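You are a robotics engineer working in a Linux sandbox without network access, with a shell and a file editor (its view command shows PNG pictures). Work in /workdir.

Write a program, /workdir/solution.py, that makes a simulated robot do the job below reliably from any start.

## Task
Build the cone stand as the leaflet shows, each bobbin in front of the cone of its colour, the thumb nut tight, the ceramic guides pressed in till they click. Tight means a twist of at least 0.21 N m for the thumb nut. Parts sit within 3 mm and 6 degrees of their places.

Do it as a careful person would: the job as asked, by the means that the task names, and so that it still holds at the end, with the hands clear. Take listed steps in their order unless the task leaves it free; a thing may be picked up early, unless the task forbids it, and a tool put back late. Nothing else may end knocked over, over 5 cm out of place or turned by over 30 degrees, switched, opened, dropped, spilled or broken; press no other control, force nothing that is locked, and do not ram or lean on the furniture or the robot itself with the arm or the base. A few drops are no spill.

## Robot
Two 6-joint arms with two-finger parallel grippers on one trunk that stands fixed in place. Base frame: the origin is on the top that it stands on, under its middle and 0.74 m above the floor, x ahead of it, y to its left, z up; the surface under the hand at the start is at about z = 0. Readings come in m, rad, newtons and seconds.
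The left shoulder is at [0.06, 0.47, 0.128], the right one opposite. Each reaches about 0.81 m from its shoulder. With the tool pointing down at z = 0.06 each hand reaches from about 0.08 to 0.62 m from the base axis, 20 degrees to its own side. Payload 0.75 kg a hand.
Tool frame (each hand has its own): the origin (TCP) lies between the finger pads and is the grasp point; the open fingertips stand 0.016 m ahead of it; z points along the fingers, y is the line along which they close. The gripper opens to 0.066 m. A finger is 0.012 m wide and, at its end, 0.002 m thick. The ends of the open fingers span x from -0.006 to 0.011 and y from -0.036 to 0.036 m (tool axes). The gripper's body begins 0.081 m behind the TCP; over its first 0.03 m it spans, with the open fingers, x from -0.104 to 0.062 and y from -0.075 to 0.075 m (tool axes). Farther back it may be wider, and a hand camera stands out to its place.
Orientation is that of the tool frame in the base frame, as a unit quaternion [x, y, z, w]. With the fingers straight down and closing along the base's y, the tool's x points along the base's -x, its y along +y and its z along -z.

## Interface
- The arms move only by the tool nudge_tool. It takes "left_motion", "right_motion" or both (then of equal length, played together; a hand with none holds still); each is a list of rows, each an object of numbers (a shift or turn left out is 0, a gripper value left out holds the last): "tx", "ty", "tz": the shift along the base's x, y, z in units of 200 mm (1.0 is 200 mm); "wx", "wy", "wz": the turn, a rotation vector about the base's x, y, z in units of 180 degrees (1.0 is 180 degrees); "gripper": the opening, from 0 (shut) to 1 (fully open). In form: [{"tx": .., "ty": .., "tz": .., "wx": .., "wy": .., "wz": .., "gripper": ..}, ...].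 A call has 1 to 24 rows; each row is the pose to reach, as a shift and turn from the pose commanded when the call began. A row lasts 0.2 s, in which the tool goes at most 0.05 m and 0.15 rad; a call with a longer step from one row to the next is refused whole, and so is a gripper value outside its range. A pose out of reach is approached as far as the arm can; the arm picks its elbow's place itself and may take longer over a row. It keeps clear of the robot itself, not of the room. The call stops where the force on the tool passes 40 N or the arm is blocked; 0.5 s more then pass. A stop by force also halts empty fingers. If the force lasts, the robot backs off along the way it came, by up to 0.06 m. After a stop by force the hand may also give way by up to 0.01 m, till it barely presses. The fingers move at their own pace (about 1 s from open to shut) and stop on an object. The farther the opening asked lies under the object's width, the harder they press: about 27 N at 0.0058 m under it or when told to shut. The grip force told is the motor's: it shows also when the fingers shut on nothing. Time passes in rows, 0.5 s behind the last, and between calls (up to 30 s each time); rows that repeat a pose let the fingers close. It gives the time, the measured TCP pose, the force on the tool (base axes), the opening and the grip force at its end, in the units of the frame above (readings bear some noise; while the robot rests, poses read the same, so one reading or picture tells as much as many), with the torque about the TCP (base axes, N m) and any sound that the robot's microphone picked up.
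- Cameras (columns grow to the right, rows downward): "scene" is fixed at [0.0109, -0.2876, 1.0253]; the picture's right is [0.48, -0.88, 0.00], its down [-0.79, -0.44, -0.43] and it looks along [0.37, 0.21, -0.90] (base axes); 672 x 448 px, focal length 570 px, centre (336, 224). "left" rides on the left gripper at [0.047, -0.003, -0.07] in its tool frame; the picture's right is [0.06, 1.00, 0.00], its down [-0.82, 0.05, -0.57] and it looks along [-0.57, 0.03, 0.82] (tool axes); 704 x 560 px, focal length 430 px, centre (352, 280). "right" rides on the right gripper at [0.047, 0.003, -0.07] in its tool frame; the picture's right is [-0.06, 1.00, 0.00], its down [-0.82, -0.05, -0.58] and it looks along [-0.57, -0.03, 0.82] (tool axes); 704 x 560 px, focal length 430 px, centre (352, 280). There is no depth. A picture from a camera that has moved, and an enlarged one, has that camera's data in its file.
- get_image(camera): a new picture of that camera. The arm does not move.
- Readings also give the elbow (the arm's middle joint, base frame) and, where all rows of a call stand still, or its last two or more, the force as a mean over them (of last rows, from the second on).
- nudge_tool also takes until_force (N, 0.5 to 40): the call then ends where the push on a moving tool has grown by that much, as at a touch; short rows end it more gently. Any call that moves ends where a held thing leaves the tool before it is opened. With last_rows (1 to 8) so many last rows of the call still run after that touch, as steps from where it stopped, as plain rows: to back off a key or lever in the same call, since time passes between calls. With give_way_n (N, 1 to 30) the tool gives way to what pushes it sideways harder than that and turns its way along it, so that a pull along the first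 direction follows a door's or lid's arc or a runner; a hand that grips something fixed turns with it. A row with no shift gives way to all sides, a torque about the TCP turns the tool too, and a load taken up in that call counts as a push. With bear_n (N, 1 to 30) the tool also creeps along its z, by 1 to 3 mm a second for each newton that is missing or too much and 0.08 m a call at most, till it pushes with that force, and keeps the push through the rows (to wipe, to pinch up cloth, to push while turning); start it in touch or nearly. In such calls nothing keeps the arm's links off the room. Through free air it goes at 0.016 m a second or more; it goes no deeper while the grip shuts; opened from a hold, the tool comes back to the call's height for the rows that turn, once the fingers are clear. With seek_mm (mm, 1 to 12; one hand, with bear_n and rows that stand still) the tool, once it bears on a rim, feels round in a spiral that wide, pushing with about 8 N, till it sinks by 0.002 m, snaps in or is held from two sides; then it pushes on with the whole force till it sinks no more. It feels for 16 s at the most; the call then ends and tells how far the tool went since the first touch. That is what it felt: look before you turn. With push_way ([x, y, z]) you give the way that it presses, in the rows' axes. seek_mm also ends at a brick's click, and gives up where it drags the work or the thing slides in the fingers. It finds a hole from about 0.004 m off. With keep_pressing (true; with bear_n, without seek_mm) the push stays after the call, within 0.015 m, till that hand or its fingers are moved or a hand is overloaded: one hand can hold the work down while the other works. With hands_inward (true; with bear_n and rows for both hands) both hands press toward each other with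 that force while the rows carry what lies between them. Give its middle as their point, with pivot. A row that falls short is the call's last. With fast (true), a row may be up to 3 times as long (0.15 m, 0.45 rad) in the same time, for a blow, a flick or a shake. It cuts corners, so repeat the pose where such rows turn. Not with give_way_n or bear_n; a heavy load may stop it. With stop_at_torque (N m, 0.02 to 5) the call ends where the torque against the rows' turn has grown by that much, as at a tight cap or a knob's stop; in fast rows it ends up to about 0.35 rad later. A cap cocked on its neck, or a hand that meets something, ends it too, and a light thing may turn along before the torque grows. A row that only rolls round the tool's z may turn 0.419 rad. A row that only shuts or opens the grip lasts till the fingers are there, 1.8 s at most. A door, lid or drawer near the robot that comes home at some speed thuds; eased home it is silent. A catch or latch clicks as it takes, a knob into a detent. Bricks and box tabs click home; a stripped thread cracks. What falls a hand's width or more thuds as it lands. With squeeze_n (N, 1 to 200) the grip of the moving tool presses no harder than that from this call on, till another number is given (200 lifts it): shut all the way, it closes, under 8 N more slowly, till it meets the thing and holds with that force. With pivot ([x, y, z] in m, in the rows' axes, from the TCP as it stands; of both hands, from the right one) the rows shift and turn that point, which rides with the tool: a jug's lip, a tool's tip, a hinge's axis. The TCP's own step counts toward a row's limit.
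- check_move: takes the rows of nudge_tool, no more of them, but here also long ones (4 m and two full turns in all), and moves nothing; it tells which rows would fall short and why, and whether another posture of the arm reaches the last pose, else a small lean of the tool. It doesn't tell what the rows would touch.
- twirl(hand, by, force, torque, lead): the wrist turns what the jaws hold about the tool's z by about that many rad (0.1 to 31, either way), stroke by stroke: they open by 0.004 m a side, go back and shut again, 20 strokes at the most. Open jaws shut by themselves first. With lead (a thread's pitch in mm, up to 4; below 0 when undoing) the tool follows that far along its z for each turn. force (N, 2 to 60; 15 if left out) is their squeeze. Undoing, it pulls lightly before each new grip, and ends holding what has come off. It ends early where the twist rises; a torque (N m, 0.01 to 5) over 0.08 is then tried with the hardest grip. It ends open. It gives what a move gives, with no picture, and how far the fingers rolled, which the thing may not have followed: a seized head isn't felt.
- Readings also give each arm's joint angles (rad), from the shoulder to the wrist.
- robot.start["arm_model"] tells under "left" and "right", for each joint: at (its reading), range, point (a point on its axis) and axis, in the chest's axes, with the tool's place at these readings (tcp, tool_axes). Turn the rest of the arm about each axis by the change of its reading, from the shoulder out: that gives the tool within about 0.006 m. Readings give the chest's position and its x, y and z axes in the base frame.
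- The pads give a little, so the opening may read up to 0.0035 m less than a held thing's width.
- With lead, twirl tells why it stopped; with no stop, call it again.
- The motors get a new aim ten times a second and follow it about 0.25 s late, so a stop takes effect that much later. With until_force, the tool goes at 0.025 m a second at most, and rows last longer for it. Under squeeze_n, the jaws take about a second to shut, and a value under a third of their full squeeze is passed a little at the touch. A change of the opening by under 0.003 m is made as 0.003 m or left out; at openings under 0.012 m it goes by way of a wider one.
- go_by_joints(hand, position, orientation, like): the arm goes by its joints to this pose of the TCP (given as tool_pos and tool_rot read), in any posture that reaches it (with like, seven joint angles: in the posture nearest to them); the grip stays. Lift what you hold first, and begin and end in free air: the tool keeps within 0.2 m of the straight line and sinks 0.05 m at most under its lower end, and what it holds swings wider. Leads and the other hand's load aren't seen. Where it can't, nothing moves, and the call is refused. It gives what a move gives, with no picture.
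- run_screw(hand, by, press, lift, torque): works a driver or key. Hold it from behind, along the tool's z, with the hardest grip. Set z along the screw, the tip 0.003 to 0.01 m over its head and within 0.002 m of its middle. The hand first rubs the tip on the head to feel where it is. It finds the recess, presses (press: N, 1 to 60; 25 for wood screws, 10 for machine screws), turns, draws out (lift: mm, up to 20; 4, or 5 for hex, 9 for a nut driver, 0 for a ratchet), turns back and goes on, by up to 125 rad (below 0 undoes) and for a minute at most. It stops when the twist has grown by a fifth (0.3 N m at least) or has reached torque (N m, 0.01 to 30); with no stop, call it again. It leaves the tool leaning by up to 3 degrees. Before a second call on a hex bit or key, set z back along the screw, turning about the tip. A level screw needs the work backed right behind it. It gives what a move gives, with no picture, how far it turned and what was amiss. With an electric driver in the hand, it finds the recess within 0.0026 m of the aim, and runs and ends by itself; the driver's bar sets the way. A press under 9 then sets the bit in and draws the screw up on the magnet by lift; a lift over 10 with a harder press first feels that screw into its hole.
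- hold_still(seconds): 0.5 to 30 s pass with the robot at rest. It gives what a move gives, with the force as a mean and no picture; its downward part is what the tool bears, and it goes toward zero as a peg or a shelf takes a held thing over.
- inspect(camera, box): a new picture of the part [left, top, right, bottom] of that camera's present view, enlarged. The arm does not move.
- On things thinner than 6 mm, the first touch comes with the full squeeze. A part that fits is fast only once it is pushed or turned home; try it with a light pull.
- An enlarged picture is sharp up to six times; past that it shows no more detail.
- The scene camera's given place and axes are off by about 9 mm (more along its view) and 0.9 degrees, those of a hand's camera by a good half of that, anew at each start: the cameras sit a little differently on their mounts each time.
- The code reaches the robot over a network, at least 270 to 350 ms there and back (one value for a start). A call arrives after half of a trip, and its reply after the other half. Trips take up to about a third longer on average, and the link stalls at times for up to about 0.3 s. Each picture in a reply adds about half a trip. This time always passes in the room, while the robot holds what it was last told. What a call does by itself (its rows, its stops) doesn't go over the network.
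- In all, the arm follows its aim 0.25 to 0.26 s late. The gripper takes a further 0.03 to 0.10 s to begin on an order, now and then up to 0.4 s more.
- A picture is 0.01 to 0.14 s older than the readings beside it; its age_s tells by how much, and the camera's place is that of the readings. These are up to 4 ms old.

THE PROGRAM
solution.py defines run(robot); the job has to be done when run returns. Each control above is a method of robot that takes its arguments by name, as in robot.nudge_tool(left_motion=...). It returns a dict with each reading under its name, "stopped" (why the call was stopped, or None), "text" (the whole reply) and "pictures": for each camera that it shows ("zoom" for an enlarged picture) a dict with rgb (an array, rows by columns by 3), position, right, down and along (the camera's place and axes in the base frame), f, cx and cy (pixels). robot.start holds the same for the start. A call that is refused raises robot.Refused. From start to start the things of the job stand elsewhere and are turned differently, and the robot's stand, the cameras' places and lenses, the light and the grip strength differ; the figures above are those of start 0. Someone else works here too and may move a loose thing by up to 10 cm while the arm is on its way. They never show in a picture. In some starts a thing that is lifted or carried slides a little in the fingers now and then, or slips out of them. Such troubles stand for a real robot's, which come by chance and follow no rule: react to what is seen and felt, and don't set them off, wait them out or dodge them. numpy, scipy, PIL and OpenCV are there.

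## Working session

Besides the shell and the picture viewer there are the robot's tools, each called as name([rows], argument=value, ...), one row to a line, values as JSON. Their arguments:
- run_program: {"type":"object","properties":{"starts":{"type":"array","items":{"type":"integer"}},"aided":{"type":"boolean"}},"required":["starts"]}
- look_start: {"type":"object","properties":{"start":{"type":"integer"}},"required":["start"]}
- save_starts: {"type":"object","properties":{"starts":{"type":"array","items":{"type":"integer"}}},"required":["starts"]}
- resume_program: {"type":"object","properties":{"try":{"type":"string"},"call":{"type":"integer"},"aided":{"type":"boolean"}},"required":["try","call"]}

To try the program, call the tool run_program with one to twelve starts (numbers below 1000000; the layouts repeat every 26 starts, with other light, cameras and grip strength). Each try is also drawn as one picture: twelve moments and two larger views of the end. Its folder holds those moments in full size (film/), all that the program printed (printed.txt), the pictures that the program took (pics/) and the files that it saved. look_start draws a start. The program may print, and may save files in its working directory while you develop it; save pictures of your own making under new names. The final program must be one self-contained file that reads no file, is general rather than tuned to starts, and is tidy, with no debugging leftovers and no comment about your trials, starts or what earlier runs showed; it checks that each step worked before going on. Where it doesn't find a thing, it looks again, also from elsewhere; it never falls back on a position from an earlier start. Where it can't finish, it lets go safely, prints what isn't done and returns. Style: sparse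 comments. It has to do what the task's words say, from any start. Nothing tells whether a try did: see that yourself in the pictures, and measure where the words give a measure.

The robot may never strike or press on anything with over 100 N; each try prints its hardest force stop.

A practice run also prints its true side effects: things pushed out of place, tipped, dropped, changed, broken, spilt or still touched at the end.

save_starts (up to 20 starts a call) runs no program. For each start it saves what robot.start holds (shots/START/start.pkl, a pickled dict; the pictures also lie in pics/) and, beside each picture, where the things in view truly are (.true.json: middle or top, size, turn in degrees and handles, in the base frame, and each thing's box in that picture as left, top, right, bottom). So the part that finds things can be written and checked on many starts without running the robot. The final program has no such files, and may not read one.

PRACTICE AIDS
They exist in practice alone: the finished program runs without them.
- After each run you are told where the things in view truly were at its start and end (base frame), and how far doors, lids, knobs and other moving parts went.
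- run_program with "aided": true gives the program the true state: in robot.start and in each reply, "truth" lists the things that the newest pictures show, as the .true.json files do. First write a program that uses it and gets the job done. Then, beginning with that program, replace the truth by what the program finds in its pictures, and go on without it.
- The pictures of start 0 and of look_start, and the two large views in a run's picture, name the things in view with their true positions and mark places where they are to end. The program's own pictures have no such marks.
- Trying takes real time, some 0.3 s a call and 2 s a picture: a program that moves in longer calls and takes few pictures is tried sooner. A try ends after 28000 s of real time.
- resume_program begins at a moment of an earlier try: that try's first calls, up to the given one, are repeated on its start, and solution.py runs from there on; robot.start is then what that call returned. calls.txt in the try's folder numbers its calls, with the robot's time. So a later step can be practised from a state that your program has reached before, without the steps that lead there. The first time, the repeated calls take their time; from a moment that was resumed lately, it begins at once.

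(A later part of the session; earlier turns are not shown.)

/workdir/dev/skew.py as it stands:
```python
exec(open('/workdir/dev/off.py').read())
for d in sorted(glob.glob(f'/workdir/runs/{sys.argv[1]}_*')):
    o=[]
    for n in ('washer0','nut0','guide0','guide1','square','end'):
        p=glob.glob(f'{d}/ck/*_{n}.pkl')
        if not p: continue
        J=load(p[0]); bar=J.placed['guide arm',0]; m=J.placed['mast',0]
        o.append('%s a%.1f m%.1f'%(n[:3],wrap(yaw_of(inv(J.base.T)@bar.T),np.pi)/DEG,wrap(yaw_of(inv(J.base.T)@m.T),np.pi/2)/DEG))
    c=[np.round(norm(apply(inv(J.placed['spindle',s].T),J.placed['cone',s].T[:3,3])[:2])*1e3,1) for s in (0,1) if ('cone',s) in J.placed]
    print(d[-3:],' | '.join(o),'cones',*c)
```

run_program(starts=[208,211,212,213,216,218,219,221,222,227,228,232])

```text
start 208: the program ran to its end; ended at 1299 s after 621 calls; force stops 0; side effects: none; picture: runs/035_start208/film.png
truly, at the start (base frame, m): cone stand base middle [0.331, -0.147, 0.021], turned 31.0 degrees; square mast middle [0.448, -0.493, 0.121], turned -92.0 degrees; spindle middle [0.331, 0.044, 0.062], turned 81.0 degrees; cone dish middle [0.358, 0.217, 0.015], turned 81.0 degrees; felt pad middle [0.261, 0.127, 0.02], turned 81.0 degrees; cone holder middle [0.26, 0.252, 0.027], turned 110.0 degrees; brown thread cone middle [0.428, 0.115, 0.05], turned 81.0 degrees; large brown bobbin middle [0.391, -0.52, 0.015], turned 176.0 degrees; spindle middle [0.411, 0.032, 0.062], turned 81.0 degrees; cone dish middle [0.344, 0.128, 0.015], turned 81.0 degrees; felt pad middle [0.25, 0.05, 0.02], turned 81.0 degrees; cone holder middle [0.275, 0.192, 0.027], turned 81.0 degrees; blue thread cone middle [0.442, 0.204, 0.05], turned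 81.0 degrees; large blue bobbin middle [0.375, -0.45, 0.015], turned 88.0 degrees; guide arm middle [0.301, -0.417, 0.022], turned -92.0 degrees; thick washer middle [0.446, -0.418, 0.019], turned 88.0 degrees
truly, at the end (base frame, m): cone stand base middle [0.231, -0.077, 0.021], turned 1.0 degrees; square mast middle [0.231, -0.067, 0.126], turned 1.0 degrees; spindle middle [0.163, -0.068, 0.067], turned 56.0 degrees; cone dish middle [0.299, -0.066, 0.037], turned 83.0 degrees; brown thread cone middle [0.163, -0.069, 0.083], turned 49.0 degrees; large brown bobbin middle [0.206, -0.122, 0.02], turned 136.0 degrees; spindle middle [0.299, -0.066, 0.067], turned 66.0 degrees; cone dish middle [0.163, -0.068, 0.037], turned 19.0 degrees; blue thread cone middle [0.299, -0.066, 0.083], turned -13.0 degrees; large blue bobbin middle [0.258, -0.122, 0.02], turned 134.0 degrees; guide arm middle [0.231, -0.067, 0.218], turned -179.0 degrees; thick washer middle [0.231, -0.067, 0.225], turned 60.0 degrees; thumb nut middle [0.231, -0.067, 0.236], turned 52.0 degrees; ceramic thread guide middle [0.299, -0.066, 0.224], turned 121.0 degrees; ceramic thread guide middle [0.163, -0.068, 0.224], turned 52.0 degrees; flannel middle [0.296, 0.395, 0.021], its own corners [[0.317, 0.385, 0.001], [0.221, 0.417, 0.001], [0.352, 0.322, 0.029], [0.426, 0.338, 0.005]], 25% lying open
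[49] the bobbin does not show where it should be; trying again
[526] twist 0.26
[614] skew 0.5
[616] skew 0.3
[618] skew 0.2
[620] skew 0.2
[621] The cone stand is built.

start 211: the program ran to its end; ended at 1167 s after 561 calls; force stops 0; side effects: none; picture: runs/035_start211/film.png
truly, at the start (base frame, m): cone stand base middle [0.403, -0.111, 0.021], turned -95.0 degrees; square mast middle [0.445, -0.459, 0.121], turned -90.0 degrees; spindle middle [0.342, 0.103, 0.062], turned 91.0 degrees; cone dish middle [0.338, 0.278, 0.015], turned 91.0 degrees; felt pad middle [0.258, 0.173, 0.02], turned 91.0 degrees; cone holder middle [0.231, 0.306, 0.027], turned -141.0 degrees; brown thread cone middle [0.425, 0.19, 0.05], turned 91.0 degrees; large brown bobbin middle [0.37, -0.474, 0.015], turned 90.0 degrees; spindle middle [0.422, 0.105, 0.062], turned 91.0 degrees; cone dish middle [0.34, 0.188, 0.015], turned 91.0 degrees; felt pad middle [0.26, 0.095, 0.02], turned 91.0 degrees; cone holder middle [0.278, 0.245, 0.027], turned 64.0 degrees; blue thread cone middle [0.423, 0.28, 0.05], turned 91.0 degrees; large blue bobbin middle [0.37, -0.419, 0.015], turned 90.0 degrees; guide arm middle [0.295, -0.389, 0.022], turned -90.0 degrees; thick washer middle [0.44, -0.384, 0.019], turned 90.0 degrees
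truly, at the end (base frame, m): cone stand base middle [0.191, -0.07, 0.021], turned -139.0 degrees; square mast middle [0.198, -0.077, 0.126], turned -49.0 degrees; cone dish middle [0.146, -0.123, 0.037], turned 64.0 degrees; cone holder middle [0.146, -0.123, 0.06], turned 103.0 degrees; brown thread cone middle [0.249, -0.033, 0.083], turned 48.0 degrees; large brown bobbin middle [0.181, -0.019, 0.02], turned -166.0 degrees; spindle middle [0.147, -0.122, 0.067], turned 49.0 degrees; cone dish middle [0.249, -0.033, 0.037], turned 63.0 degrees; cone holder middle [0.249, -0.033, 0.06], turned 97.0 degrees; blue thread cone middle [0.147, -0.123, 0.083], turned 81.0 degrees; large blue bobbin middle [0.142, -0.054, 0.02], turned 152.0 degrees; guide arm middle [0.198, -0.078, 0.218], turned -138.0 degrees; thumb nut middle [0.198, -0.077, 0.236], turned -86.0 degrees; ceramic thread guide middle [0.147, -0.123, 0.224], turned 171.0 degrees; ceramic thread guide middle [0.249, -0.032, 0.224], turned -164.0 degrees; flannel middle [0.296, 0.445, 0.021], its own corners [[0.317, 0.434, 0.001], [0.221, 0.467, 0.001], [0.352, 0.372, 0.029], [0.426, 0.388, 0.005]], 25% lying open
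[498] twist 0.39
[558] skew 0.3
[560] skew 0.5
[561] The cone stand is built.

start 212: the program ran to its end; ended at 1371 s after 680 calls; force stops 0; side effects: none; picture: runs/035_start212/film.png
truly, at the start (base frame, m): cone stand base middle [0.37, -0.153, 0.021], turned 44.0 degrees; square mast middle [0.444, -0.5, 0.121], turned -93.0 degrees; spindle middle [0.355, 0.04, 0.062], turned 90.0 degrees; cone dish middle [0.355, 0.215, 0.015], turned 90.0 degrees; felt pad middle [0.273, 0.112, 0.02], turned 90.0 degrees; cone holder middle [0.277, 0.235, 0.027], turned 90.0 degrees; brown thread cone middle [0.454, 0.091, 0.05], turned -65.0 degrees; large brown bobbin middle [0.368, -0.51, 0.015], turned 87.0 degrees; spindle middle [0.435, 0.04, 0.062], turned 90.0 degrees; cone dish middle [0.355, 0.125, 0.015], turned 90.0 degrees; felt pad middle [0.273, 0.034, 0.02], turned 90.0 degrees; cone holder middle [0.277, 0.178, 0.027], turned 90.0 degrees; blue thread cone middle [0.44, 0.215, 0.05], turned 90.0 degrees; large blue bobbin middle [0.371, -0.455, 0.015], turned 87.0 degrees; guide arm middle [0.298, -0.421, 0.022], turned -93.0 degrees; thick washer middle [0.443, -0.424, 0.019], turned 87.0 degrees
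truly, at the end (base frame, m): cone stand base middle [0.208, -0.089, 0.021], turned 8.0 degrees; square mast middle [0.207, -0.08, 0.126], turned 8.0 degrees; cone dish middle [0.274, -0.07, 0.037], turned -42.0 degrees; brown thread cone middle [0.139, -0.09, 0.083], turned -94.0 degrees; large brown bobbin middle [0.189, -0.138, 0.02], turned 100.0 degrees; spindle middle [0.274, -0.07, 0.067], turned 67.0 degrees; cone dish middle [0.139, -0.089, 0.037], turned 122.0 degrees; blue thread cone middle [0.275, -0.071, 0.083], turned 31.0 degrees; large blue bobbin middle [0.24, -0.13, 0.02], turned 133.0 degrees; guide arm middle [0.206, -0.079, 0.218], turned -171.0 degrees; thumb nut middle [0.207, -0.08, 0.236], turned 97.0 degrees; ceramic thread guide middle [0.273, -0.068, 0.224], turned 117.0 degrees; ceramic thread guide middle [0.139, -0.09, 0.224], turned 159.0 degrees; flannel middle [0.296, 0.395, 0.021], its own corners [[0.317, 0.384, 0.001], [0.221, 0.417, 0.001], [0.352, 0.322, 0.029], [0.426, 0.338, 0.005]], 25% lying open; mast parts board middle [0.363, -0.425, 0.02], turned -94.0 degrees; spindle parts board middle [0.353, 0.132, 0.016], turned -91.0 degrees
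[105] the fingers do not get round the spindle; trying again
[264] the left arm cannot reach [ 0.276 -0.079  0.067]; trying again
[369] the cone sits 2 mm off its place; trying again
[601] twist 0.32
[675] skew 1.2
[677] skew 1.3
[679] skew 1.3
[680] The cone stand is built.

start 213: the program ran to its end; ended at 904 s after 298 calls; force stops 0; side effects: none; picture: runs/035_start213/film.png
truly, at the start (base frame, m): cone stand base middle [0.357, -0.152, 0.021], turned 6.0 degrees; square mast middle [0.424, -0.476, 0.121], turned -91.0 degrees; spindle middle [0.355, 0.04, 0.062], turned 90.0 degrees; cone dish middle [0.355, 0.215, 0.015], turned 90.0 degrees; felt pad middle [0.273, 0.112, 0.02], turned 90.0 degrees; cone holder middle [0.28, 0.196, 0.027], turned 34.0 degrees; brown thread cone middle [0.44, 0.125, 0.05], turned 90.0 degrees; large brown bobbin middle [0.349, -0.489, 0.015], turned 89.0 degrees; spindle middle [0.435, 0.04, 0.062], turned 90.0 degrees; cone dish middle [0.355, 0.125, 0.015], turned 90.0 degrees; felt pad middle [0.273, 0.034, 0.02], turned 90.0 degrees; cone holder middle [0.507, 0.015, 0.011], turned 79.0 degrees; blue thread cone middle [0.44, 0.215, 0.05], turned 90.0 degrees; large blue bobbin middle [0.35, -0.434, 0.015], turned 89.0 degrees; guide arm middle [0.275, -0.402, 0.022], turned -91.0 degrees; thick washer middle [0.421, -0.401, 0.019], turned 89.0 degrees
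truly, at the end (base frame, m): cone stand base middle [0.357, -0.152, 0.021], turned 6.0 degrees; square mast middle [0.424, -0.476, 0.121], turned -91.0 degrees; spindle middle [0.355, 0.04, 0.062], turned 90.0 degrees; cone dish middle [0.355, 0.215, 0.015], turned 90.0 degrees; felt pad middle [0.273, 0.112, 0.02], turned 90.0 degrees; cone holder middle [0.28, 0.196, 0.027], turned 34.0 degrees; brown thread cone middle [0.44, 0.125, 0.05], turned 90.0 degrees; large brown bobbin middle [0.349, -0.489, 0.015], turned 89.0 degrees; spindle middle [0.435, 0.04, 0.062], turned 90.0 degrees; cone dish middle [0.355, 0.125, 0.015], turned 90.0 degrees; felt pad middle [0.273, 0.034, 0.02], turned 90.0 degrees; cone holder middle [0.507, 0.015, 0.011], turned 79.0 degrees; blue thread cone middle [0.44, 0.215, 0.05], turned 90.0 degrees; large blue bobbin middle [0.35, -0.434, 0.015], turned 89.0 degrees; guide arm middle [0.275, -0.402, 0.022], turned -91.0 degrees; thick washer middle [0.421, -0.401, 0.019], turned 89.0 degrees
[297] Stopped: the holder is nowhere to be seen
[298] Not done: bobbin 1 is not fitted; bobbin 2 is not fitted; spindle 1 is not fitted; spindle 2 is not fitted; dish 1 is not fitted; dish 2 is not fitted; felt 1 is not fitted; felt 2 is not fitted; holder 1 is not fitted; holder 2 is not fitted; cone 1 is not fitted; cone 2 is not fitted; mast 1 is not fitted; guide arm 1 is not fitted; washer 1 is not fitted; nut 1 is not fitted; guide 1 is not fitted; guide 2 is not fitted

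start 216: the program ran to its end; ended at 1371 s after 695 calls; force stops 0; side effects: none; picture: runs/035_start216/film.png
truly, at the start (base frame, m): cone stand base middle [0.318, -0.109, 0.021], turned -89.0 degrees; square mast middle [0.428, -0.453, 0.121], turned -94.0 degrees; spindle middle [0.355, 0.09, 0.062], turned 90.0 degrees; cone dish middle [0.357, 0.298, 0.015], turned -176.0 degrees; felt pad middle [0.273, 0.162, 0.02], turned 90.0 degrees; cone holder middle [0.262, 0.34, 0.011], turned 177.0 degrees; brown thread cone middle [0.44, 0.175, 0.05], turned 90.0 degrees; large brown bobbin middle [0.352, -0.462, 0.015], turned 86.0 degrees; spindle middle [0.435, 0.09, 0.062], turned 90.0 degrees; cone dish middle [0.355, 0.175, 0.015], turned 90.0 degrees; felt pad middle [0.273, 0.084, 0.02], turned 90.0 degrees; cone holder middle [0.265, 0.252, 0.027], turned -104.0 degrees; blue thread cone middle [0.44, 0.265, 0.05], turned 90.0 degrees; large blue bobbin middle [0.356, -0.408, 0.015], turned 86.0 degrees; guide arm middle [0.283, -0.372, 0.022], turned -94.0 degrees; thick washer middle [0.428, -0.378, 0.019], turned 86.0 degrees
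truly, at the end (base frame, m): cone stand base middle [0.189, -0.056, 0.021], turned -70.0 degrees; square mast middle [0.199, -0.052, 0.126], turned 20.0 degrees; cone dish middle [0.222, -0.117, 0.037], turned 175.0 degrees; brown thread cone middle [0.175, 0.011, 0.083], turned 35.0 degrees; large brown bobbin middle [0.138, -0.047, 0.02], turned 117.0 degrees; spindle middle [0.222, -0.116, 0.067], turned 20.0 degrees; cone dish middle [0.176, 0.011, 0.037], turned 38.0 degrees; cone holder middle [0.176, 0.011, 0.06], turned -161.0 degrees; blue thread cone middle [0.222, -0.118, 0.083], turned 15.0 degrees; large blue bobbin middle [0.157, -0.096, 0.02], turned 153.0 degrees; guide arm middle [0.199, -0.052, 0.218], turned -71.0 degrees; thick washer middle [0.199, -0.052, 0.225], turned 143.0 degrees; thumb nut middle [0.199, -0.052, 0.236], turned 69.0 degrees; ceramic thread guide middle [0.221, -0.117, 0.224], turned -147.0 degrees; ceramic thread guide middle [0.176, 0.012, 0.224], turned 27.0 degrees; flannel middle [0.296, 0.445, 0.017], its own corners [[0.317, 0.435, 0.001], [0.218, 0.462, 0.001], [0.354, 0.374, 0.027], [0.426, 0.388, 0.005]], 26% lying open
[158] the spindle does not go in; trying again
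[326] the holder does not show where it should be; trying again
[628] twist 0.32
[690] skew -1.0
[692] skew -1.0
[694] skew -1.0
[695] The cone stand is built.

start 218: the program ran to its end; ended at 1494 s after 746 calls; force stops 0; side effects: none; picture: runs/035_start218/film.png
truly, at the start (base frame, m): cone stand base middle [0.321, -0.152, 0.021], turned -99.0 degrees; square mast middle [0.449, -0.509, 0.121], turned -91.0 degrees; spindle middle [0.355, 0.04, 0.062], turned 90.0 degrees; cone dish middle [0.355, 0.215, 0.015], turned 90.0 degrees; felt pad middle [0.273, 0.112, 0.02], turned 90.0 degrees; cone holder middle [0.277, 0.235, 0.027], turned 90.0 degrees; brown thread cone middle [0.44, 0.125, 0.05], turned 90.0 degrees; large brown bobbin middle [0.373, -0.522, 0.015], turned 89.0 degrees; spindle middle [0.435, 0.04, 0.062], turned 90.0 degrees; cone dish middle [0.355, 0.125, 0.015], turned 90.0 degrees; felt pad middle [0.273, 0.034, 0.02], turned 90.0 degrees; cone holder middle [0.277, 0.178, 0.027], turned 90.0 degrees; blue thread cone middle [0.44, 0.215, 0.05], turned 90.0 degrees; large blue bobbin middle [0.387, -0.457, 0.015], turned 24.0 degrees; guide arm middle [0.3, -0.436, 0.022], turned -91.0 degrees; thick washer middle [0.445, -0.434, 0.019], turned 89.0 degrees
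truly, at the end (base frame, m): cone stand base middle [0.17, -0.061, 0.021], turned -79.0 degrees; square mast middle [0.179, -0.059, 0.126], turned 12.0 degrees; cone dish middle [0.192, -0.125, 0.037], turned -63.0 degrees; brown thread cone middle [0.167, 0.009, 0.083], turned 54.0 degrees; large brown bobbin middle [0.121, -0.044, 0.02], turned 145.0 degrees; spindle middle [0.192, -0.126, 0.067], turned 45.0 degrees; cone dish middle [0.167, 0.009, 0.037], turned 43.0 degrees; blue thread cone middle [0.193, -0.125, 0.083], turned -2.0 degrees; large blue bobbin middle [0.131, -0.094, 0.02], turned 13.0 degrees; guide arm middle [0.179, -0.059, 0.218], turned 100.0 degrees; thick washer middle [0.179, -0.06, 0.225], turned 99.0 degrees; thumb nut middle [0.179, -0.059, 0.236], turned 37.0 degrees; ceramic thread guide middle [0.191, -0.126, 0.224], turned 139.0 degrees; ceramic thread guide middle [0.167, 0.008, 0.224], turned -127.0 degrees; flannel middle [0.296, 0.395, 0.021], its own corners [[0.317, 0.385, 0.001], [0.221, 0.417, 0.001], [0.352, 0.322, 0.029], [0.426, 0.338, 0.005]], 25% lying open; mast parts board middle [0.374, -0.441, 0.02], turned -91.0 degrees
[489] the guide arm does not go in; trying again
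[662] twist 0.26
[731] skew -1.6
[741] skew -0.6
[743] skew -0.5
[745] skew -0.5
[746] The cone stand is built.

start 219: the program ran to its end; ended at 1330 s after 619 calls; force stops 0; side effects: none; picture: runs/035_start219/film.png
truly, at the start (base frame, m): cone stand base middle [0.35, -0.132, 0.021], turned 9.0 degrees; square mast middle [0.435, -0.492, 0.121], turned -82.0 degrees; spindle middle [0.349, 0.04, 0.062], turned 91.0 degrees; cone dish middle [0.347, 0.215, 0.015], turned 91.0 degrees; felt pad middle [0.266, 0.111, 0.02], turned 91.0 degrees; cone holder middle [0.265, 0.28, 0.011], turned -176.0 degrees; brown thread cone middle [0.433, 0.126, 0.05], turned 91.0 degrees; large brown bobbin middle [0.363, -0.517, 0.015], turned 98.0 degrees; spindle middle [0.429, 0.041, 0.062], turned 91.0 degrees; cone dish middle [0.348, 0.125, 0.015], turned 91.0 degrees; felt pad middle [0.267, 0.033, 0.02], turned 91.0 degrees; cone holder middle [0.288, 0.187, 0.027], turned -17.0 degrees; blue thread cone middle [0.432, 0.216, 0.05], turned 91.0 degrees; large blue bobbin middle [0.355, -0.463, 0.015], turned 98.0 degrees; guide arm middle [0.277, -0.443, 0.022], turned -82.0 degrees; thick washer middle [0.42, -0.418, 0.019], turned 98.0 degrees
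truly, at the end (base frame, m): cone stand base middle [0.234, -0.082, 0.021], turned 2.0 degrees; square mast middle [0.234, -0.072, 0.126], turned -88.0 degrees; cone dish middle [0.302, -0.07, 0.037], turned -3.0 degrees; felt pad middle [0.302, -0.07, 0.039], turned 26.0 degrees; cone holder middle [0.302, -0.07, 0.06], turned -34.0 degrees; brown thread cone middle [0.167, -0.075, 0.083], turned 26.0 degrees; large brown bobbin middle [0.21, -0.128, 0.02], turned -166.0 degrees; spindle middle [0.302, -0.069, 0.067], turned 62.0 degrees; cone dish middle [0.166, -0.075, 0.037], turned 16.0 degrees; felt pad middle [0.166, -0.074, 0.039], turned 83.0 degrees; cone holder middle [0.166, -0.075, 0.06], turned 13.0 degrees; blue thread cone middle [0.303, -0.07, 0.083], turned 108.0 degrees; large blue bobbin middle [0.262, -0.126, 0.02], turned 141.0 degrees; guide arm middle [0.234, -0.072, 0.218], turned 1.0 degrees; thick washer middle [0.234, -0.072, 0.225], turned 92.0 degrees; thumb nut middle [0.234, -0.072, 0.236], turned 125.0 degrees
[389] the mast does not go in; trying again
[549] twist 0.34
[612] skew -0.9
[614] skew -0.9
[616] skew -0.8
[618] skew -0.8
[619] The cone stand is built.

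start 221: the program ran to its end; ended at 1270 s after 617 calls; force stops 0; side effects: none; picture: runs/035_start221/film.png
truly, at the start (base frame, m): cone stand base middle [0.37, -0.066, 0.021], turned -178.0 degrees; square mast middle [0.436, -0.397, 0.121], turned -93.0 degrees; spindle middle [0.355, 0.14, 0.062], turned 90.0 degrees; cone dish middle [0.355, 0.315, 0.015], turned 90.0 degrees; felt pad middle [0.273, 0.212, 0.02], turned 90.0 degrees; cone holder middle [0.246, 0.354, 0.027], turned -126.0 degrees; brown thread cone middle [0.44, 0.225, 0.05], turned 90.0 degrees; large brown bobbin middle [0.361, -0.408, 0.015], turned 87.0 degrees; spindle middle [0.435, 0.14, 0.062], turned 90.0 degrees; cone dish middle [0.355, 0.225, 0.015], turned 90.0 degrees; felt pad middle [0.273, 0.134, 0.02], turned 90.0 degrees; cone holder middle [0.277, 0.278, 0.027], turned 90.0 degrees; blue thread cone middle [0.44, 0.315, 0.05], turned 90.0 degrees; large blue bobbin middle [0.363, -0.353, 0.015], turned 87.0 degrees; guide arm middle [0.29, -0.32, 0.022], turned -93.0 degrees; thick washer middle [0.435, -0.322, 0.019], turned 87.0 degrees
truly, at the end (base frame, m): cone stand base middle [0.221, -0.055, 0.021], turned -172.0 degrees; square mast middle [0.223, -0.065, 0.126], turned 8.0 degrees; cone dish middle [0.155, -0.075, 0.037], turned 84.0 degrees; cone holder middle [0.155, -0.075, 0.06], turned 109.0 degrees; brown thread cone middle [0.29, -0.057, 0.083], turned 15.0 degrees; large brown bobbin middle [0.241, -0.006, 0.02], turned 92.0 degrees; spindle middle [0.155, -0.074, 0.067], turned 61.0 degrees; cone dish middle [0.29, -0.056, 0.037], turned 5.0 degrees; felt pad middle [0.29, -0.055, 0.039], turned 31.0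 degrees; blue thread cone middle [0.155, -0.076, 0.083], turned 63.0 degrees; large blue bobbin middle [0.189, -0.014, 0.02], turned 143.0 degrees; guide arm middle [0.222, -0.065, 0.218], turned -173.0 degrees; thumb nut middle [0.223, -0.065, 0.236], turned 83.0 degrees; ceramic thread guide middle [0.155, -0.073, 0.224], turned 121.0 degrees; ceramic thread guide middle [0.29, -0.056, 0.224], turned 129.0 degrees; flannel middle [0.296, 0.495, 0.021], its own corners [[0.317, 0.485, 0.001], [0.221, 0.517, 0.001], [0.352, 0.422, 0.029], [0.426, 0.438, 0.005]], 25% lying open
[551] twist 0.32
[614] skew -0.9
[616] skew -0.8
[617] The cone stand is built.

start 222: the program ran to its end; ended at 1424 s after 686 calls; force stops 0; side effects: none; picture: runs/035_start222/film.png
truly, at the start (base frame, m): cone stand base middle [0.31, -0.004, 0.021], turned 51.0 degrees; square mast middle [0.435, -0.35, 0.121], turned -90.0 degrees; spindle middle [0.345, 0.189, 0.062], turned 86.0 degrees; cone dish middle [0.356, 0.364, 0.015], turned 86.0 degrees; felt pad middle [0.267, 0.266, 0.02], turned 86.0 degrees; cone holder middle [0.272, 0.408, 0.027], turned 132.0 degrees; brown thread cone middle [0.435, 0.269, 0.05], turned 86.0 degrees; large brown bobbin middle [0.36, -0.365, 0.015], turned 90.0 degrees; spindle middle [0.425, 0.184, 0.062], turned 86.0 degrees; cone dish middle [0.35, 0.274, 0.015], turned 86.0 degrees; felt pad middle [0.263, 0.189, 0.02], turned 86.0 degrees; cone holder middle [0.276, 0.332, 0.027], turned 86.0 degrees; blue thread cone middle [0.441, 0.359, 0.05], turned 86.0 degrees; large blue bobbin middle [0.36, -0.31, 0.015], turned 90.0 degrees; guide arm middle [0.285, -0.28, 0.022], turned -90.0 degrees; thick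 washer middle [0.43, -0.275, 0.019], turned 90.0 degrees
truly, at the end (base frame, m): cone stand base middle [0.215, -0.073, 0.021], turned 27.0 degrees; square mast middle [0.211, -0.064, 0.126], turned -61.0 degrees; cone dish middle [0.272, -0.032, 0.037], turned -33.0 degrees; cone holder middle [0.272, -0.033, 0.06], turned 12.0 degrees; brown thread cone middle [0.15, -0.095, 0.083], turned -56.0 degrees; large brown bobbin middle [0.212, -0.125, 0.02], turned -151.0 degrees; spindle middle [0.271, -0.033, 0.067], turned 57.0 degrees; cone dish middle [0.15, -0.095, 0.037], turned -25.0 degrees; felt pad middle [0.15, -0.095, 0.039], turned 28.0 degrees; blue thread cone middle [0.272, -0.033, 0.083], turned -4.0 degrees; large blue bobbin middle [0.259, -0.101, 0.02], turned 146.0 degrees; guide arm middle [0.21, -0.064, 0.218], turned -155.0 degrees; thick washer middle [0.211, -0.064, 0.225], turned 116.0 degrees; thumb nut middle [0.211, -0.064, 0.236], turned 103.0 degrees; ceramic thread guide middle [0.272, -0.035, 0.224], turned 114.0 degrees; ceramic thread guide middle [0.149, -0.093, 0.224], turned -171.0 degrees
[224] the left arm cannot reach [ 0.147 -0.103  0.141]; trying again
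[226] the felt cannot be set down as it is held; trying again
[582] twist 0.31
[650] skew -3.2
[659] skew -1.7
[669] skew -1.7
[679] skew -1.3
[681] skew -1.5
[683] skew -1.5
[685] skew -1.5
[686] The cone stand is built.

start 227: the program ran to its end; ended at 1343 s after 662 calls; force stops 0; side effects: none; picture: runs/035_start227/film.png
truly, at the start (base frame, m): cone stand base middle [0.325, -0.089, 0.021], turned -96.0 degrees; square mast middle [0.431, -0.433, 0.121], turned -85.0 degrees; spindle middle [0.355, 0.09, 0.062], turned 90.0 degrees; cone dish middle [0.355, 0.265, 0.015], turned 90.0 degrees; felt pad middle [0.273, 0.162, 0.02], turned 90.0 degrees; cone holder middle [0.253, 0.334, 0.011], turned -179.0 degrees; brown thread cone middle [0.44, 0.175, 0.05], turned 90.0 degrees; large brown bobbin middle [0.358, -0.455, 0.015], turned 95.0 degrees; spindle middle [0.435, 0.09, 0.062], turned 90.0 degrees; cone dish middle [0.355, 0.175, 0.015], turned 90.0 degrees; felt pad middle [0.273, 0.084, 0.02], turned 90.0 degrees; cone holder middle [0.277, 0.228, 0.027], turned 90.0 degrees; blue thread cone middle [0.44, 0.265, 0.05], turned 90.0 degrees; large blue bobbin middle [0.353, -0.4, 0.015], turned 95.0 degrees; guide arm middle [0.276, -0.377, 0.022], turned -85.0 degrees; thick washer middle [0.419, -0.358, 0.019], turned 95.0 degrees
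truly, at the end (base frame, m): cone stand base middle [0.175, -0.064, 0.021], turned -77.0 degrees; square mast middle [0.184, -0.061, 0.126], turned 14.0 degrees; spindle middle [0.169, 0.005, 0.067], turned 65.0 degrees; cone dish middle [0.2, -0.128, 0.037], turned 117.0 degrees; cone holder middle [0.199, -0.128, 0.06], turned -22.0 degrees; brown thread cone middle [0.169, 0.005, 0.083], turned 56.0 degrees; large brown bobbin middle [0.125, -0.048, 0.02], turned -120.0 degrees; spindle middle [0.2, -0.127, 0.067], turned 31.0 degrees; cone dish middle [0.169, 0.005, 0.037], turned 50.0 degrees; blue thread cone middle [0.2, -0.129, 0.083], turned -23.0 degrees; large blue bobbin middle [0.136, -0.099, 0.02], turned 160.0 degrees; guide arm middle [0.184, -0.061, 0.218], turned -81.0 degrees; thick washer middle [0.184, -0.061, 0.225], turned 142.0 degrees; thumb nut middle [0.184, -0.061, 0.236], turned 125.0 degrees; ceramic thread guide middle [0.195, -0.129, 0.224], turned 125.0 degrees; ceramic thread guide middle [0.173, 0.006, 0.224], turned 85.0 degrees
[558] twist 0.27
[626] skew -4.4
[634] skew -3.3
[642] skew -3.3
[650] skew -3.0
[659] skew -3.4
[661] skew -3.5
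[662] The cone stand is built.

start 228: the program ran to its end; ended at 1473 s after 699 calls; force stops 0; side effects: none; picture: runs/035_start228/film.png
truly, at the start (base frame, m): cone stand base middle [0.394, -0.05, 0.021], turned -57.0 degrees; square mast middle [0.465, -0.399, 0.121], turned -84.0 degrees; spindle middle [0.347, 0.156, 0.062], turned 85.0 degrees; cone dish middle [0.362, 0.33, 0.015], turned 85.0 degrees; felt pad middle [0.272, 0.235, 0.02], turned 85.0 degrees; cone holder middle [0.286, 0.357, 0.027], turned 85.0 degrees; brown thread cone middle [0.439, 0.233, 0.05], turned 85.0 degrees; large brown bobbin middle [0.392, -0.422, 0.015], turned 96.0 degrees; spindle middle [0.427, 0.149, 0.062], turned 85.0 degrees; cone dish middle [0.354, 0.241, 0.015], turned 85.0 degrees; felt pad middle [0.265, 0.157, 0.02], turned 85.0 degrees; cone holder middle [0.281, 0.3, 0.027], turned 85.0 degrees; blue thread cone middle [0.447, 0.323, 0.05], turned 85.0 degrees; large blue bobbin middle [0.386, -0.368, 0.015], turned 96.0 degrees; guide arm middle [0.308, -0.346, 0.022], turned -84.0 degrees; thick washer middle [0.452, -0.325, 0.019], turned 96.0 degrees
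truly, at the end (base frame, m): cone stand base middle [0.235, -0.084, 0.021], turned -18.0 degrees; square mast middle [0.238, -0.075, 0.126], turned -18.0 degrees; cone dish middle [0.304, -0.095, 0.037], turned 101.0 degrees; brown thread cone middle [0.174, -0.054, 0.083], turned 37.0 degrees; large brown bobbin middle [0.197, -0.119, 0.02], turned -1.0 degrees; spindle middle [0.303, -0.096, 0.067], turned 1.0 degrees; cone dish middle [0.174, -0.054, 0.037], turned 47.0 degrees; blue thread cone middle [0.303, -0.097, 0.083], turned 63.0 degrees; large blue bobbin middle [0.246, -0.135, 0.02], turned 141.0 degrees; guide arm middle [0.238, -0.075, 0.218], turned 163.0 degrees; thick washer middle [0.238, -0.075, 0.225], turned 107.0 degrees; thumb nut middle [0.238, -0.075, 0.236], turned 112.0 degrees; ceramic thread guide middle [0.304, -0.095, 0.224], turned -169.0 degrees; ceramic thread guide middle [0.173, -0.055, 0.224], turned 129.0 degrees; flannel middle [0.296, 0.495, 0.021], its own corners [[0.317, 0.485, 0.001], [0.221, 0.517, 0.001], [0.352, 0.422, 0.029], [0.426, 0.438, 0.005]], 25% lying open; mast parts board middle [0.375, -0.341, 0.02], turned -84.0 degrees
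[476] the guide arm does not go in; trying again
[626] twist 0.36
[694] skew 1.2
[696] skew 1.2
[698] skew 1.2
[699] The cone stand is built.

start 232: the program ran to its end; ended at 1343 s after 667 calls; force stops 0; side effects: none; picture: runs/035_start232/film.png
truly, at the start (base frame, m): cone stand base middle [0.362, -0.158, 0.021], turned 160.0 degrees; square mast middle [0.465, -0.477, 0.121], turned -86.0 degrees; spindle middle [0.355, 0.04, 0.062], turned 90.0 degrees; cone dish middle [0.355, 0.215, 0.015], turned 90.0 degrees; felt pad middle [0.273, 0.112, 0.02], turned 90.0 degrees; cone holder middle [0.277, 0.235, 0.027], turned 90.0 degrees; brown thread cone middle [0.44, 0.125, 0.05], turned 90.0 degrees; large brown bobbin middle [0.392, -0.498, 0.015], turned 94.0 degrees; spindle middle [0.435, 0.04, 0.062], turned 90.0 degrees; cone dish middle [0.355, 0.125, 0.015], turned 90.0 degrees; felt pad middle [0.273, 0.034, 0.02], turned 90.0 degrees; cone holder middle [0.204, 0.243, 0.011], turned -113.0 degrees; blue thread cone middle [0.44, 0.215, 0.05], turned 90.0 degrees; large blue bobbin middle [0.388, -0.443, 0.015], turned 94.0 degrees; guide arm middle [0.311, -0.419, 0.022], turned -86.0 degrees; thick washer middle [0.455, -0.403, 0.019], turned 94.0 degrees
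truly, at the end (base frame, m): cone stand base middle [0.229, -0.082, 0.021], turned 174.0 degrees; square mast middle [0.228, -0.092, 0.126], turned -6.0 degrees; cone dish middle [0.16, -0.086, 0.037], turned -40.0 degrees; cone holder middle [0.161, -0.086, 0.06], turned -9.0 degrees; brown thread cone middle [0.297, -0.1, 0.083], turned 23.0 degrees; spindle middle [0.16, -0.085, 0.067], turned 72.0 degrees; cone dish middle [0.296, -0.099, 0.037], turned -15.0 degrees; felt pad middle [0.296, -0.099, 0.039], turned 48.0 degrees; cone holder middle [0.296, -0.099, 0.06], turned 46.0 degrees; blue thread cone middle [0.161, -0.086, 0.083], turned 4.0 degrees; large blue bobbin middle [0.208, -0.035, 0.02], turned 147.0 degrees; guide arm middle [0.228, -0.092, 0.218], turned 175.0 degrees; thumb nut middle [0.228, -0.092, 0.236], turned 99.0 degrees; ceramic thread guide middle [0.161, -0.086, 0.224], turned -82.0 degrees; ceramic thread guide middle [0.296, -0.098, 0.224], turned 87.0 degrees; flannel middle [0.296, 0.395, 0.021], its own corners [[0.317, 0.384, 0.001], [0.221, 0.417, 0.001], [0.352, 0.322, 0.029], [0.426, 0.338, 0.005]], 25% lying open
[542] twist 0.33
[607] the guide does not go in; trying again
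[661] skew 0.7
[663] skew 0.7
[665] skew 0.7
[667] The cone stand is built.
```

```bash
cd /workdir && export OMP_NUM_THREADS=1; python3 dev/skew.py 035; grep -n "holder" runs/035_start213/log.txt | cut -c1-170 | head -70
```

```text
208 was a2.6 m-0.0 | nut a2.4 m0.1 | gui a0.0 m-2.2 | gui a0.1 m-3.5 | squ a0.1 m-3.9 | end a0.2 m-1.1 cones 1.1 0.8
211 was a2.5 m-0.3 | nut a2.8 m-0.4 | gui a0.4 m-1.8 | gui a0.6 m-1.5 | squ a0.1 m-1.4 | end a0.5 m-0.9 cones 0.4 0.8
212 was a1.6 m-0.8 | nut a2.0 m-0.6 | gui a1.8 m-2.1 | gui a1.2 m-1.2 | squ a1.1 m-1.5 | end a1.3 m-1.5 cones 1.2 0.6
213  cones 1.2 0.6
216 was a2.6 m-0.0 | nut a2.6 m0.5 | gui a-1.8 m-2.1 | gui a-0.7 m-1.7 | squ a-1.1 m-0.2 | end a-1.0 m0.2 cones 0.8 1.2
218 was a2.7 m-0.2 | nut a3.3 m0.8 | gui a-2.9 m-0.2 | gui a-3.9 m-0.6 | squ a-1.6 m0.3 | end a-0.5 m1.1 cones 0.4 0.7
219 was a2.4 m0.0 | nut a2.3 m0.2 | gui a-1.0 m-2.7 | gui a-1.3 m-2.3 | squ a-0.8 m-2.2 | end a-0.8 m0.0 cones 0.8 1.2
221 was a2.4 m-0.4 | nut a2.5 m-0.5 | gui a-0.7 m-3.7 | gui a-0.5 m-3.4 | squ a-0.7 m-0.4 | end a-0.8 m-0.6 cones 1.4 1.4
222 was a2.4 m-0.2 | nut a2.7 m-0.3 | gui a-3.4 m-3.8 | gui a-2.9 m-0.0 | squ a-3.0 m-0.0 | end a-1.5 m1.7 cones 1.2 1.2
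227 was a2.1 m-0.2 | nut a2.4 m0.0 | gui a-5.2 m-3.4 | gui a-4.9 m-3.0 | squ a-4.7 m-0.3 | end a-3.5 m0.9 cones 0.2 0.6
228 was a2.8 m-0.9 | nut a2.7 m-0.5 | gui a1.0 m-1.3 | gui a1.3 m-1.1 | squ a0.8 m-1.7 | end a1.2 m-1.0 cones 0.4 0.8
232 was a2.5 m-0.2 | nut a2.6 m-0.0 | gui a-0.1 m-2.5 | gui a0.6 m-0.4 | squ a0.8 m-0.4 | end a0.7 m-0.2 cones 0.7 1.3
12:  [18] track 0.87 z2.2 0.8s left96 spin71 spin63 dish85 dish88 felt86 felt86 cone89 cone85 MISS holder 0.10
13:  [20] track 0.87 z2.9 0.9s left91 spin74 spin70 dish91 dish93 felt86 cone88 cone89 MISS holder 0.10 MISS holder 0.04
14:   [21] trials holder n1 0.5s [(np.float64(0.87), 0), (np.float64(0.78), 0)]
15:   [21] try_part holder at [277. 186.  20.] 1.7s
16:  [21] FOUND holder [278. 196.  26.] tilt 0 white
17:   [22] trials holder n0 0.0s []
18:   [22] trials holder n6 1.2s []
19:   [22] try_part holder at [264. 133.  20.] 3.1s
20:   [23] trials holder n0 0.0s []
21:   [23] trials holder n0 0.0s []
22:   [23] try_part holder at [334. 299.  20.] 1.4s
23:   [24] trials holder n0 0.0s []
24:   [24] trials holder n2 0.3s []
25:   [24] try_part holder at [386. 321.  20.] 1.7s
26:  [24] not found holder
27:  [26] track 0.87 z1.5 0.8s left87 spin64 dish92 dish93 felt80 hold87 cone85 cone89 MISS holder 0.03
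28:   [27] trials holder n5 1.4s []
29:   [27] trials holder n6 1.0s []
30:   [27] try_part holder at [272. 246.  20.] 4.9s
31:   [28] trials holder n2 0.4s []
32:   [28] trials holder n4 0.4s []
33:   [28] try_part holder at [388. 384.  20.] 2.2s
34:   [29] trials holder n1 0.4s []
35:   [29] trials holder n4 0.6s []
36:   [29] try_part holder at [342. 248.  20.] 2.4s
37:  [29] not found holder
38:  [31] track 0.88 z1.4 0.5s left91 dish79 dish93 felt89 hold77 cone86 cone89 MISS holder 0.02
39:   [32] trials holder n0 0.0s []
40:   [32] trials holder n0 0.0s []
41:   [32] try_part holder at [390. 336.  20.] 0.7s
42:   [33] trials holder n0 0.0s []
43:   [33] trials holder n0 0.0s []
44:   [33] try_part holder at [300. 308.  20.] 0.4s
45:   [34] trials holder n0 0.0s []
46:   [34] trials holder n0 0.0s []
47:   [34] try_part holder at [266. 238.  20.] 0.6s
48:  [34] not found holder
49:  [36] track 0.84 z1.2 0.7s left87 spin64 spin63 dish83 dish86 felt87 hold88 cone86 cone87 MISS holder -0.00
50:   [37] trials holder n0 0.0s []
51:   [37] trials holder n3 0.4s []
52:   [37] try_part holder at [336. 304.  20.] 1.4s
53:   [38] trials holder n4 1.0s [(np.float64(0.06), 99)]
54:   [38] trials holder n3 0.4s []
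55:   [38] try_part holder at [260. 136.  20.] 2.9s
56:   [39] trials holder n0 0.0s []
57:   [39] trials holder n0 0.0s []
58:   [39] try_part holder at [386. 396.  20.] 0.9s
59:  [39] not found holder
60:  [41] track 0.88 z0.9 0.5s left94 dish84 dish86 felt86 felt88 hold77 cone87 cone88 MISS holder 0.06
61:   [42] trials holder n4 1.1s []
62:   [42] trials holder n4 0.6s []
63:   [42] try_part holder at [258. 138.  20.] 3.1s
64:   [43] trials holder n0 0.0s []
65:   [43] trials holder n0 0.0s []
66:   [43] try_part holder at [396. 340.  20.] 0.7s
67:   [44] trials holder n0 0.0s []
68:   [44] trials holder n0 0.0s []
69:   [44] try_part holder at [300. 310.  20.] 0.5s
70:  [44] not found holder
72:   [47] trials holder n5 1.0s []
73:   [47] trials holder n6 0.6s []
74:   [47] try_part holder at [294. 252.  20.] 3.2s
75:   [48] trials holder n0 0.0s []
76:   [48] trials holder n0 0.0s []
77:   [48] try_part holder at [290. 314.  20.] 0.7s
78:   [49] trials holder n0 0.0s []
79:   [49] trials holder n0 0.0s []
80:   [49] try_part holder at [378. 398.  20.] 0.8s
81:  [49] not found holder
83:   [52] trials holder n0 0.0s []
```

View /workdir/runs/035_start213/film.png

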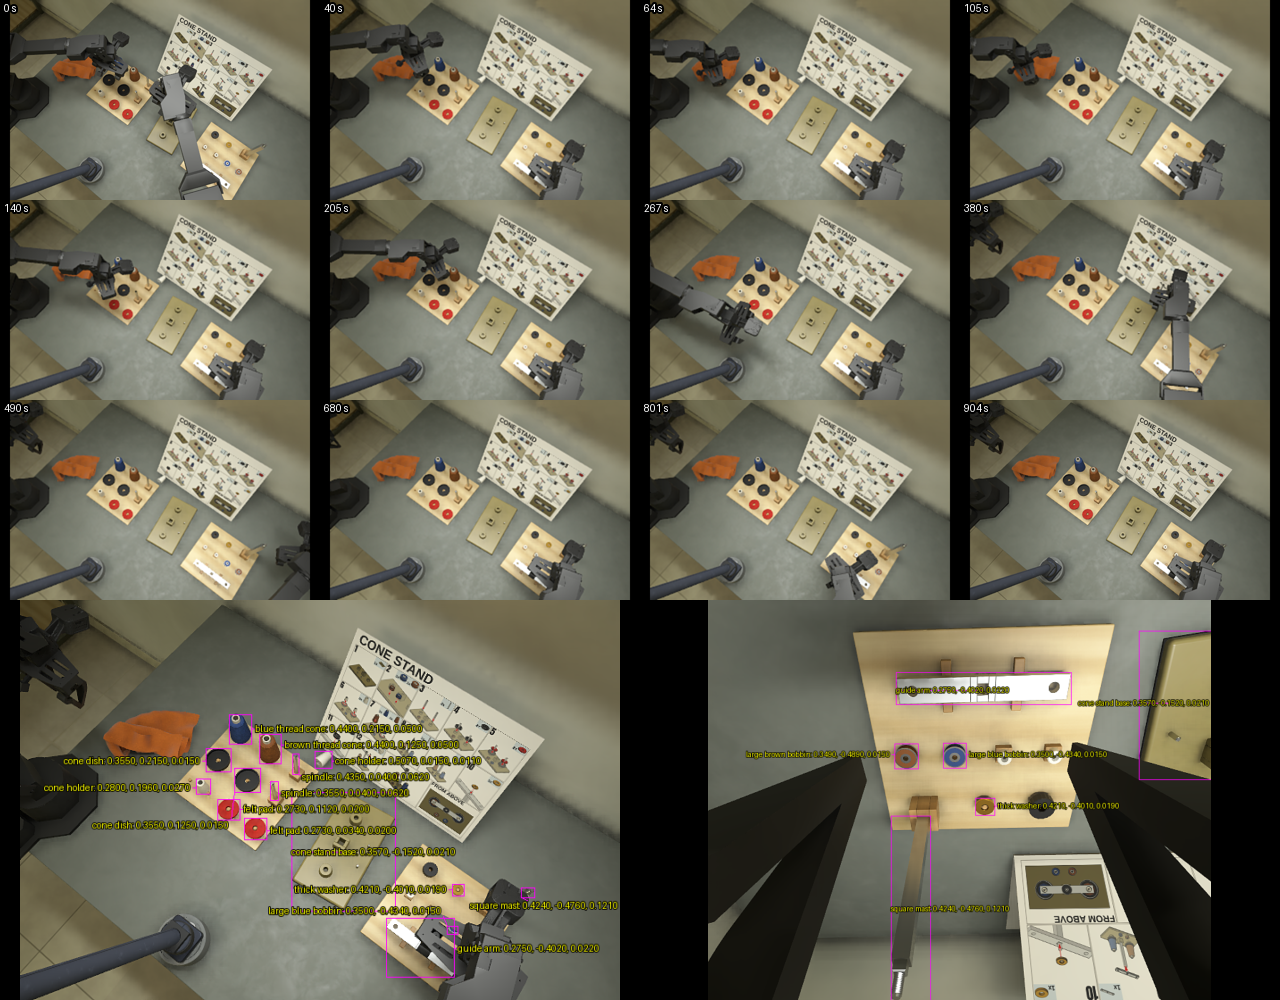

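```bash
cd /workdir && export OMP_NUM_THREADS=1; cat dev/off.py; grep -n "try_part holder at \[[45][0-9][0-9]\. *-\?[0-9]\?[0-9]\. " -B2 runs/035_start213/log.txt | cut -c1-150 | head -60; ls runs/035_start213/ck | head -70 | tr '\n' ' '
```

```text
exec(open('/workdir/dev/vis.py').read())
import types
def load(path):
    m=types.ModuleType('sol'); m.__dict__.update(globals())
    class Rec:
        def __setstate__(s,d): s.__dict__.update(d)
    m.Rec=Rec; sys.modules['sol']=m
    job=pickle.load(open(path,'rb'))
    for t in job.things: t.shape=SHAPES[t.kind]
    return job
def picture(path):
    p=json.load(open(path[:-4]+'.json')); p['rgb']=cv2.imread(path)[:,:,::-1].copy(); return p
def pic_of(run,call):
    calls=[int(l.split()[0]) for l in open(f'/workdir/runs/{run}/calls.txt') if 'get_image' in l or 'inspect' in l]
    pics=sorted(glob.glob(f'/workdir/runs/{run}/pics/*.png'),key=lambda p:int(p.split('/')[-1].split('_')[0]))[3:]
    return pics[calls.index(call)]
def hunt_state(path):
    m=types.ModuleType('sol'); m.__dict__.update(globals())
    class Rec:
        def __setstate__(s,d): s.__dict__.update(d)
    m.Rec=Rec; sys.modules['sol']=m
    J,i,centre,radius,T,name,rgb,f,c=pickle.load(open(path,'rb'))
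    for t in J.things: t.shape=SHAPES[t.kind]
    A=getattr(J,name); v=A.hide_fingers(View({'rgb':rgb,'f':f,'cx':c[0]+.5,'cy':c[1]+.5},A.camera))
    return J,A,J.things[i],centre,radius,v
def pic_of(run,call):
    calls=[int(l.split()[0]) for l in open(f'/workdir/runs/{run}/calls.txt') if 'get_image' in l or 'inspect' in l]
    pics=sorted(glob.glob(f'/workdir/runs/{run}/pics/*.png'),key=lambda p:int(p.split('/')[-1].split('_')[0]))
    return pics[calls.index(call)-len(calls)]
111-   [64] trials holder n4 0.9s [(np.float64(0.31), 96), (np.float64(0.26), 106)]
112-   [64] trials holder n6 0.7s [(np.float64(0.23), 98)]
113:   [64] try_part holder at [480.  40.  20.] 3.4s
--
157-   [86] trials holder n6 1.6s [(np.float64(0.46), 97), (np.float64(0.34), 97), (np.float64(0.26), 93), (np.float64(0.25), 99)]
158-   [86] trials holder n6 1.0s []
159:   [86] try_part holder at [490.  24.  20.] 4.5s
160-   [87] trials holder n6 1.7s [(np.float64(0.4), 97), (np.float64(0.34), 97), (np.float64(0.32), 101), (np.float64(0.31), 92)]
161-   [87] trials holder n6 0.9s [(np.float64(0.34), 45), (np.float64(0.21), 89)]
162:   [87] try_part holder at [514.   8.  20.] 4.7s
163-   [88] trials holder n6 1.8s [(np.float64(0.45), 97), (np.float64(0.38), 97), (np.float64(0.29), 110), (np.float64(0.28), 82)]
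164-   [88] trials holder n6 1.1s [(np.float64(0.31), 98), (np.float64(0.28), 111)]
165:   [88] try_part holder at [526.  34.  20.] 5.2s
--
223-   [118] trials holder n6 2.1s [(np.float64(0.31), 97)]
224-   [118] trials holder n6 1.1s []
225:   [118] try_part holder at [514. -66.  20.] 6.5s
226-   [119] trials holder n6 2.2s []
227-   [119] trials holder n6 1.2s [(np.float64(0.35), 86)]
228:   [119] try_part holder at [536. -84.  20.] 7.5s
229-   [120] trials holder n6 2.1s [(np.float64(0.3), 97)]
230-   [120] trials holder n6 0.9s [(np.float64(0.18), 96)]
231:   [120] try_part holder at [526. -40.  20.] 5.9s
--
380-   [191] trials holder n6 1.8s [(np.float64(0.53), 101), (np.float64(0.31), 97)]
381-   [191] trials holder n6 0.8s [(np.float64(0.49), 102), (np.float64(0.38), 38), (np.float64(0.24), 42), (np.float64(0.23), 42)]
382:   [191] try_part holder at [480.  -0.  20.] 4.6s
--
399-   [200] trials holder n2 0.4s []
400-   [200] trials holder n6 0.7s []
401:   [200] try_part holder at [524.  72.  20.] 3.2s
--
432-   [216] trials holder n6 2.6s [(np.float64(0.23), 118)]
433-   [216] trials holder n6 1.0s []
434:   [216] try_part holder at [534.  44.  20.] 6.9s
435-   [217] trials holder n6 2.0s []
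436-   [217] trials holder n6 0.8s []
437:   [217] try_part holder at [534.  14.  20.] 5.7s
438-   [218] trials holder n6 1.9s [(np.float64(0.45), 95), (np.float64(0.38), 95), (np.float64(0.39), 97), (np.float64(0.33), 97)]
439-   [218] trials holder n6 0.9s [(np.float64(0.3), 95), (np.float64(0.27), 117), (np.float64(0.24), 49)]
440:   [218] try_part holder at [504.  14.  20.] 5.2s
--
454-   [226] trials holder n6 1.2s []
455-   [226] trials holder n6 0.7s []
456:   [226] try_part holder at [480. -12.  20.] 3.3s
0020_hunt17.pk 0021_hunt18.pk 0026_hunt18.pk 0031_hunt18.pk 0036_hunt18.pk 0041_hunt18.pk 0046_hunt18.pk 0051_hunt18.pk 0056_hunt18.pk 0061_hunt18.pk 0066_hunt18.pk 0071_hunt18.pk 0075_hunt18.pk 0080_hunt18.pk 0085_hunt18.pk 0090_hunt18.pk 0095_hunt18.pk 0100_hunt18.pk 0105_hunt18.pk 0111_hunt18.pk 0117_hunt18.pk 0122_hunt18.pk 0128_hunt18.pk 0133_hunt18.pk 0138_hunt18.pk 0143_hunt18.pk 0148_hunt18.pk 0153_hunt18.pk 0158_hunt18.pk 0163_hunt18.pk 0168_hunt18.pk 0174_hunt18.pk 0179_hunt18.pk 0184_hunt18.pk 0189_hunt18.pk 0194_hunt18.pk 0199_hunt18.pk 0204_hunt18.pk 0210_hunt18.pk 0215_hunt18.pk 0220_hunt18.pk 0225_hunt18.pk 0230_hunt18.pk 0235_hunt18.pk 0241_hunt18.pk 0246_hunt18.pk 0252_hunt18.pk 0257_hunt18.pk 0262_hunt18.pk 0267_hunt18.pk 0273_hunt18.pk 0279_hunt18.pk 0284_hunt18.pk 0289_hunt18.pk 0295_hunt18.pk 
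```

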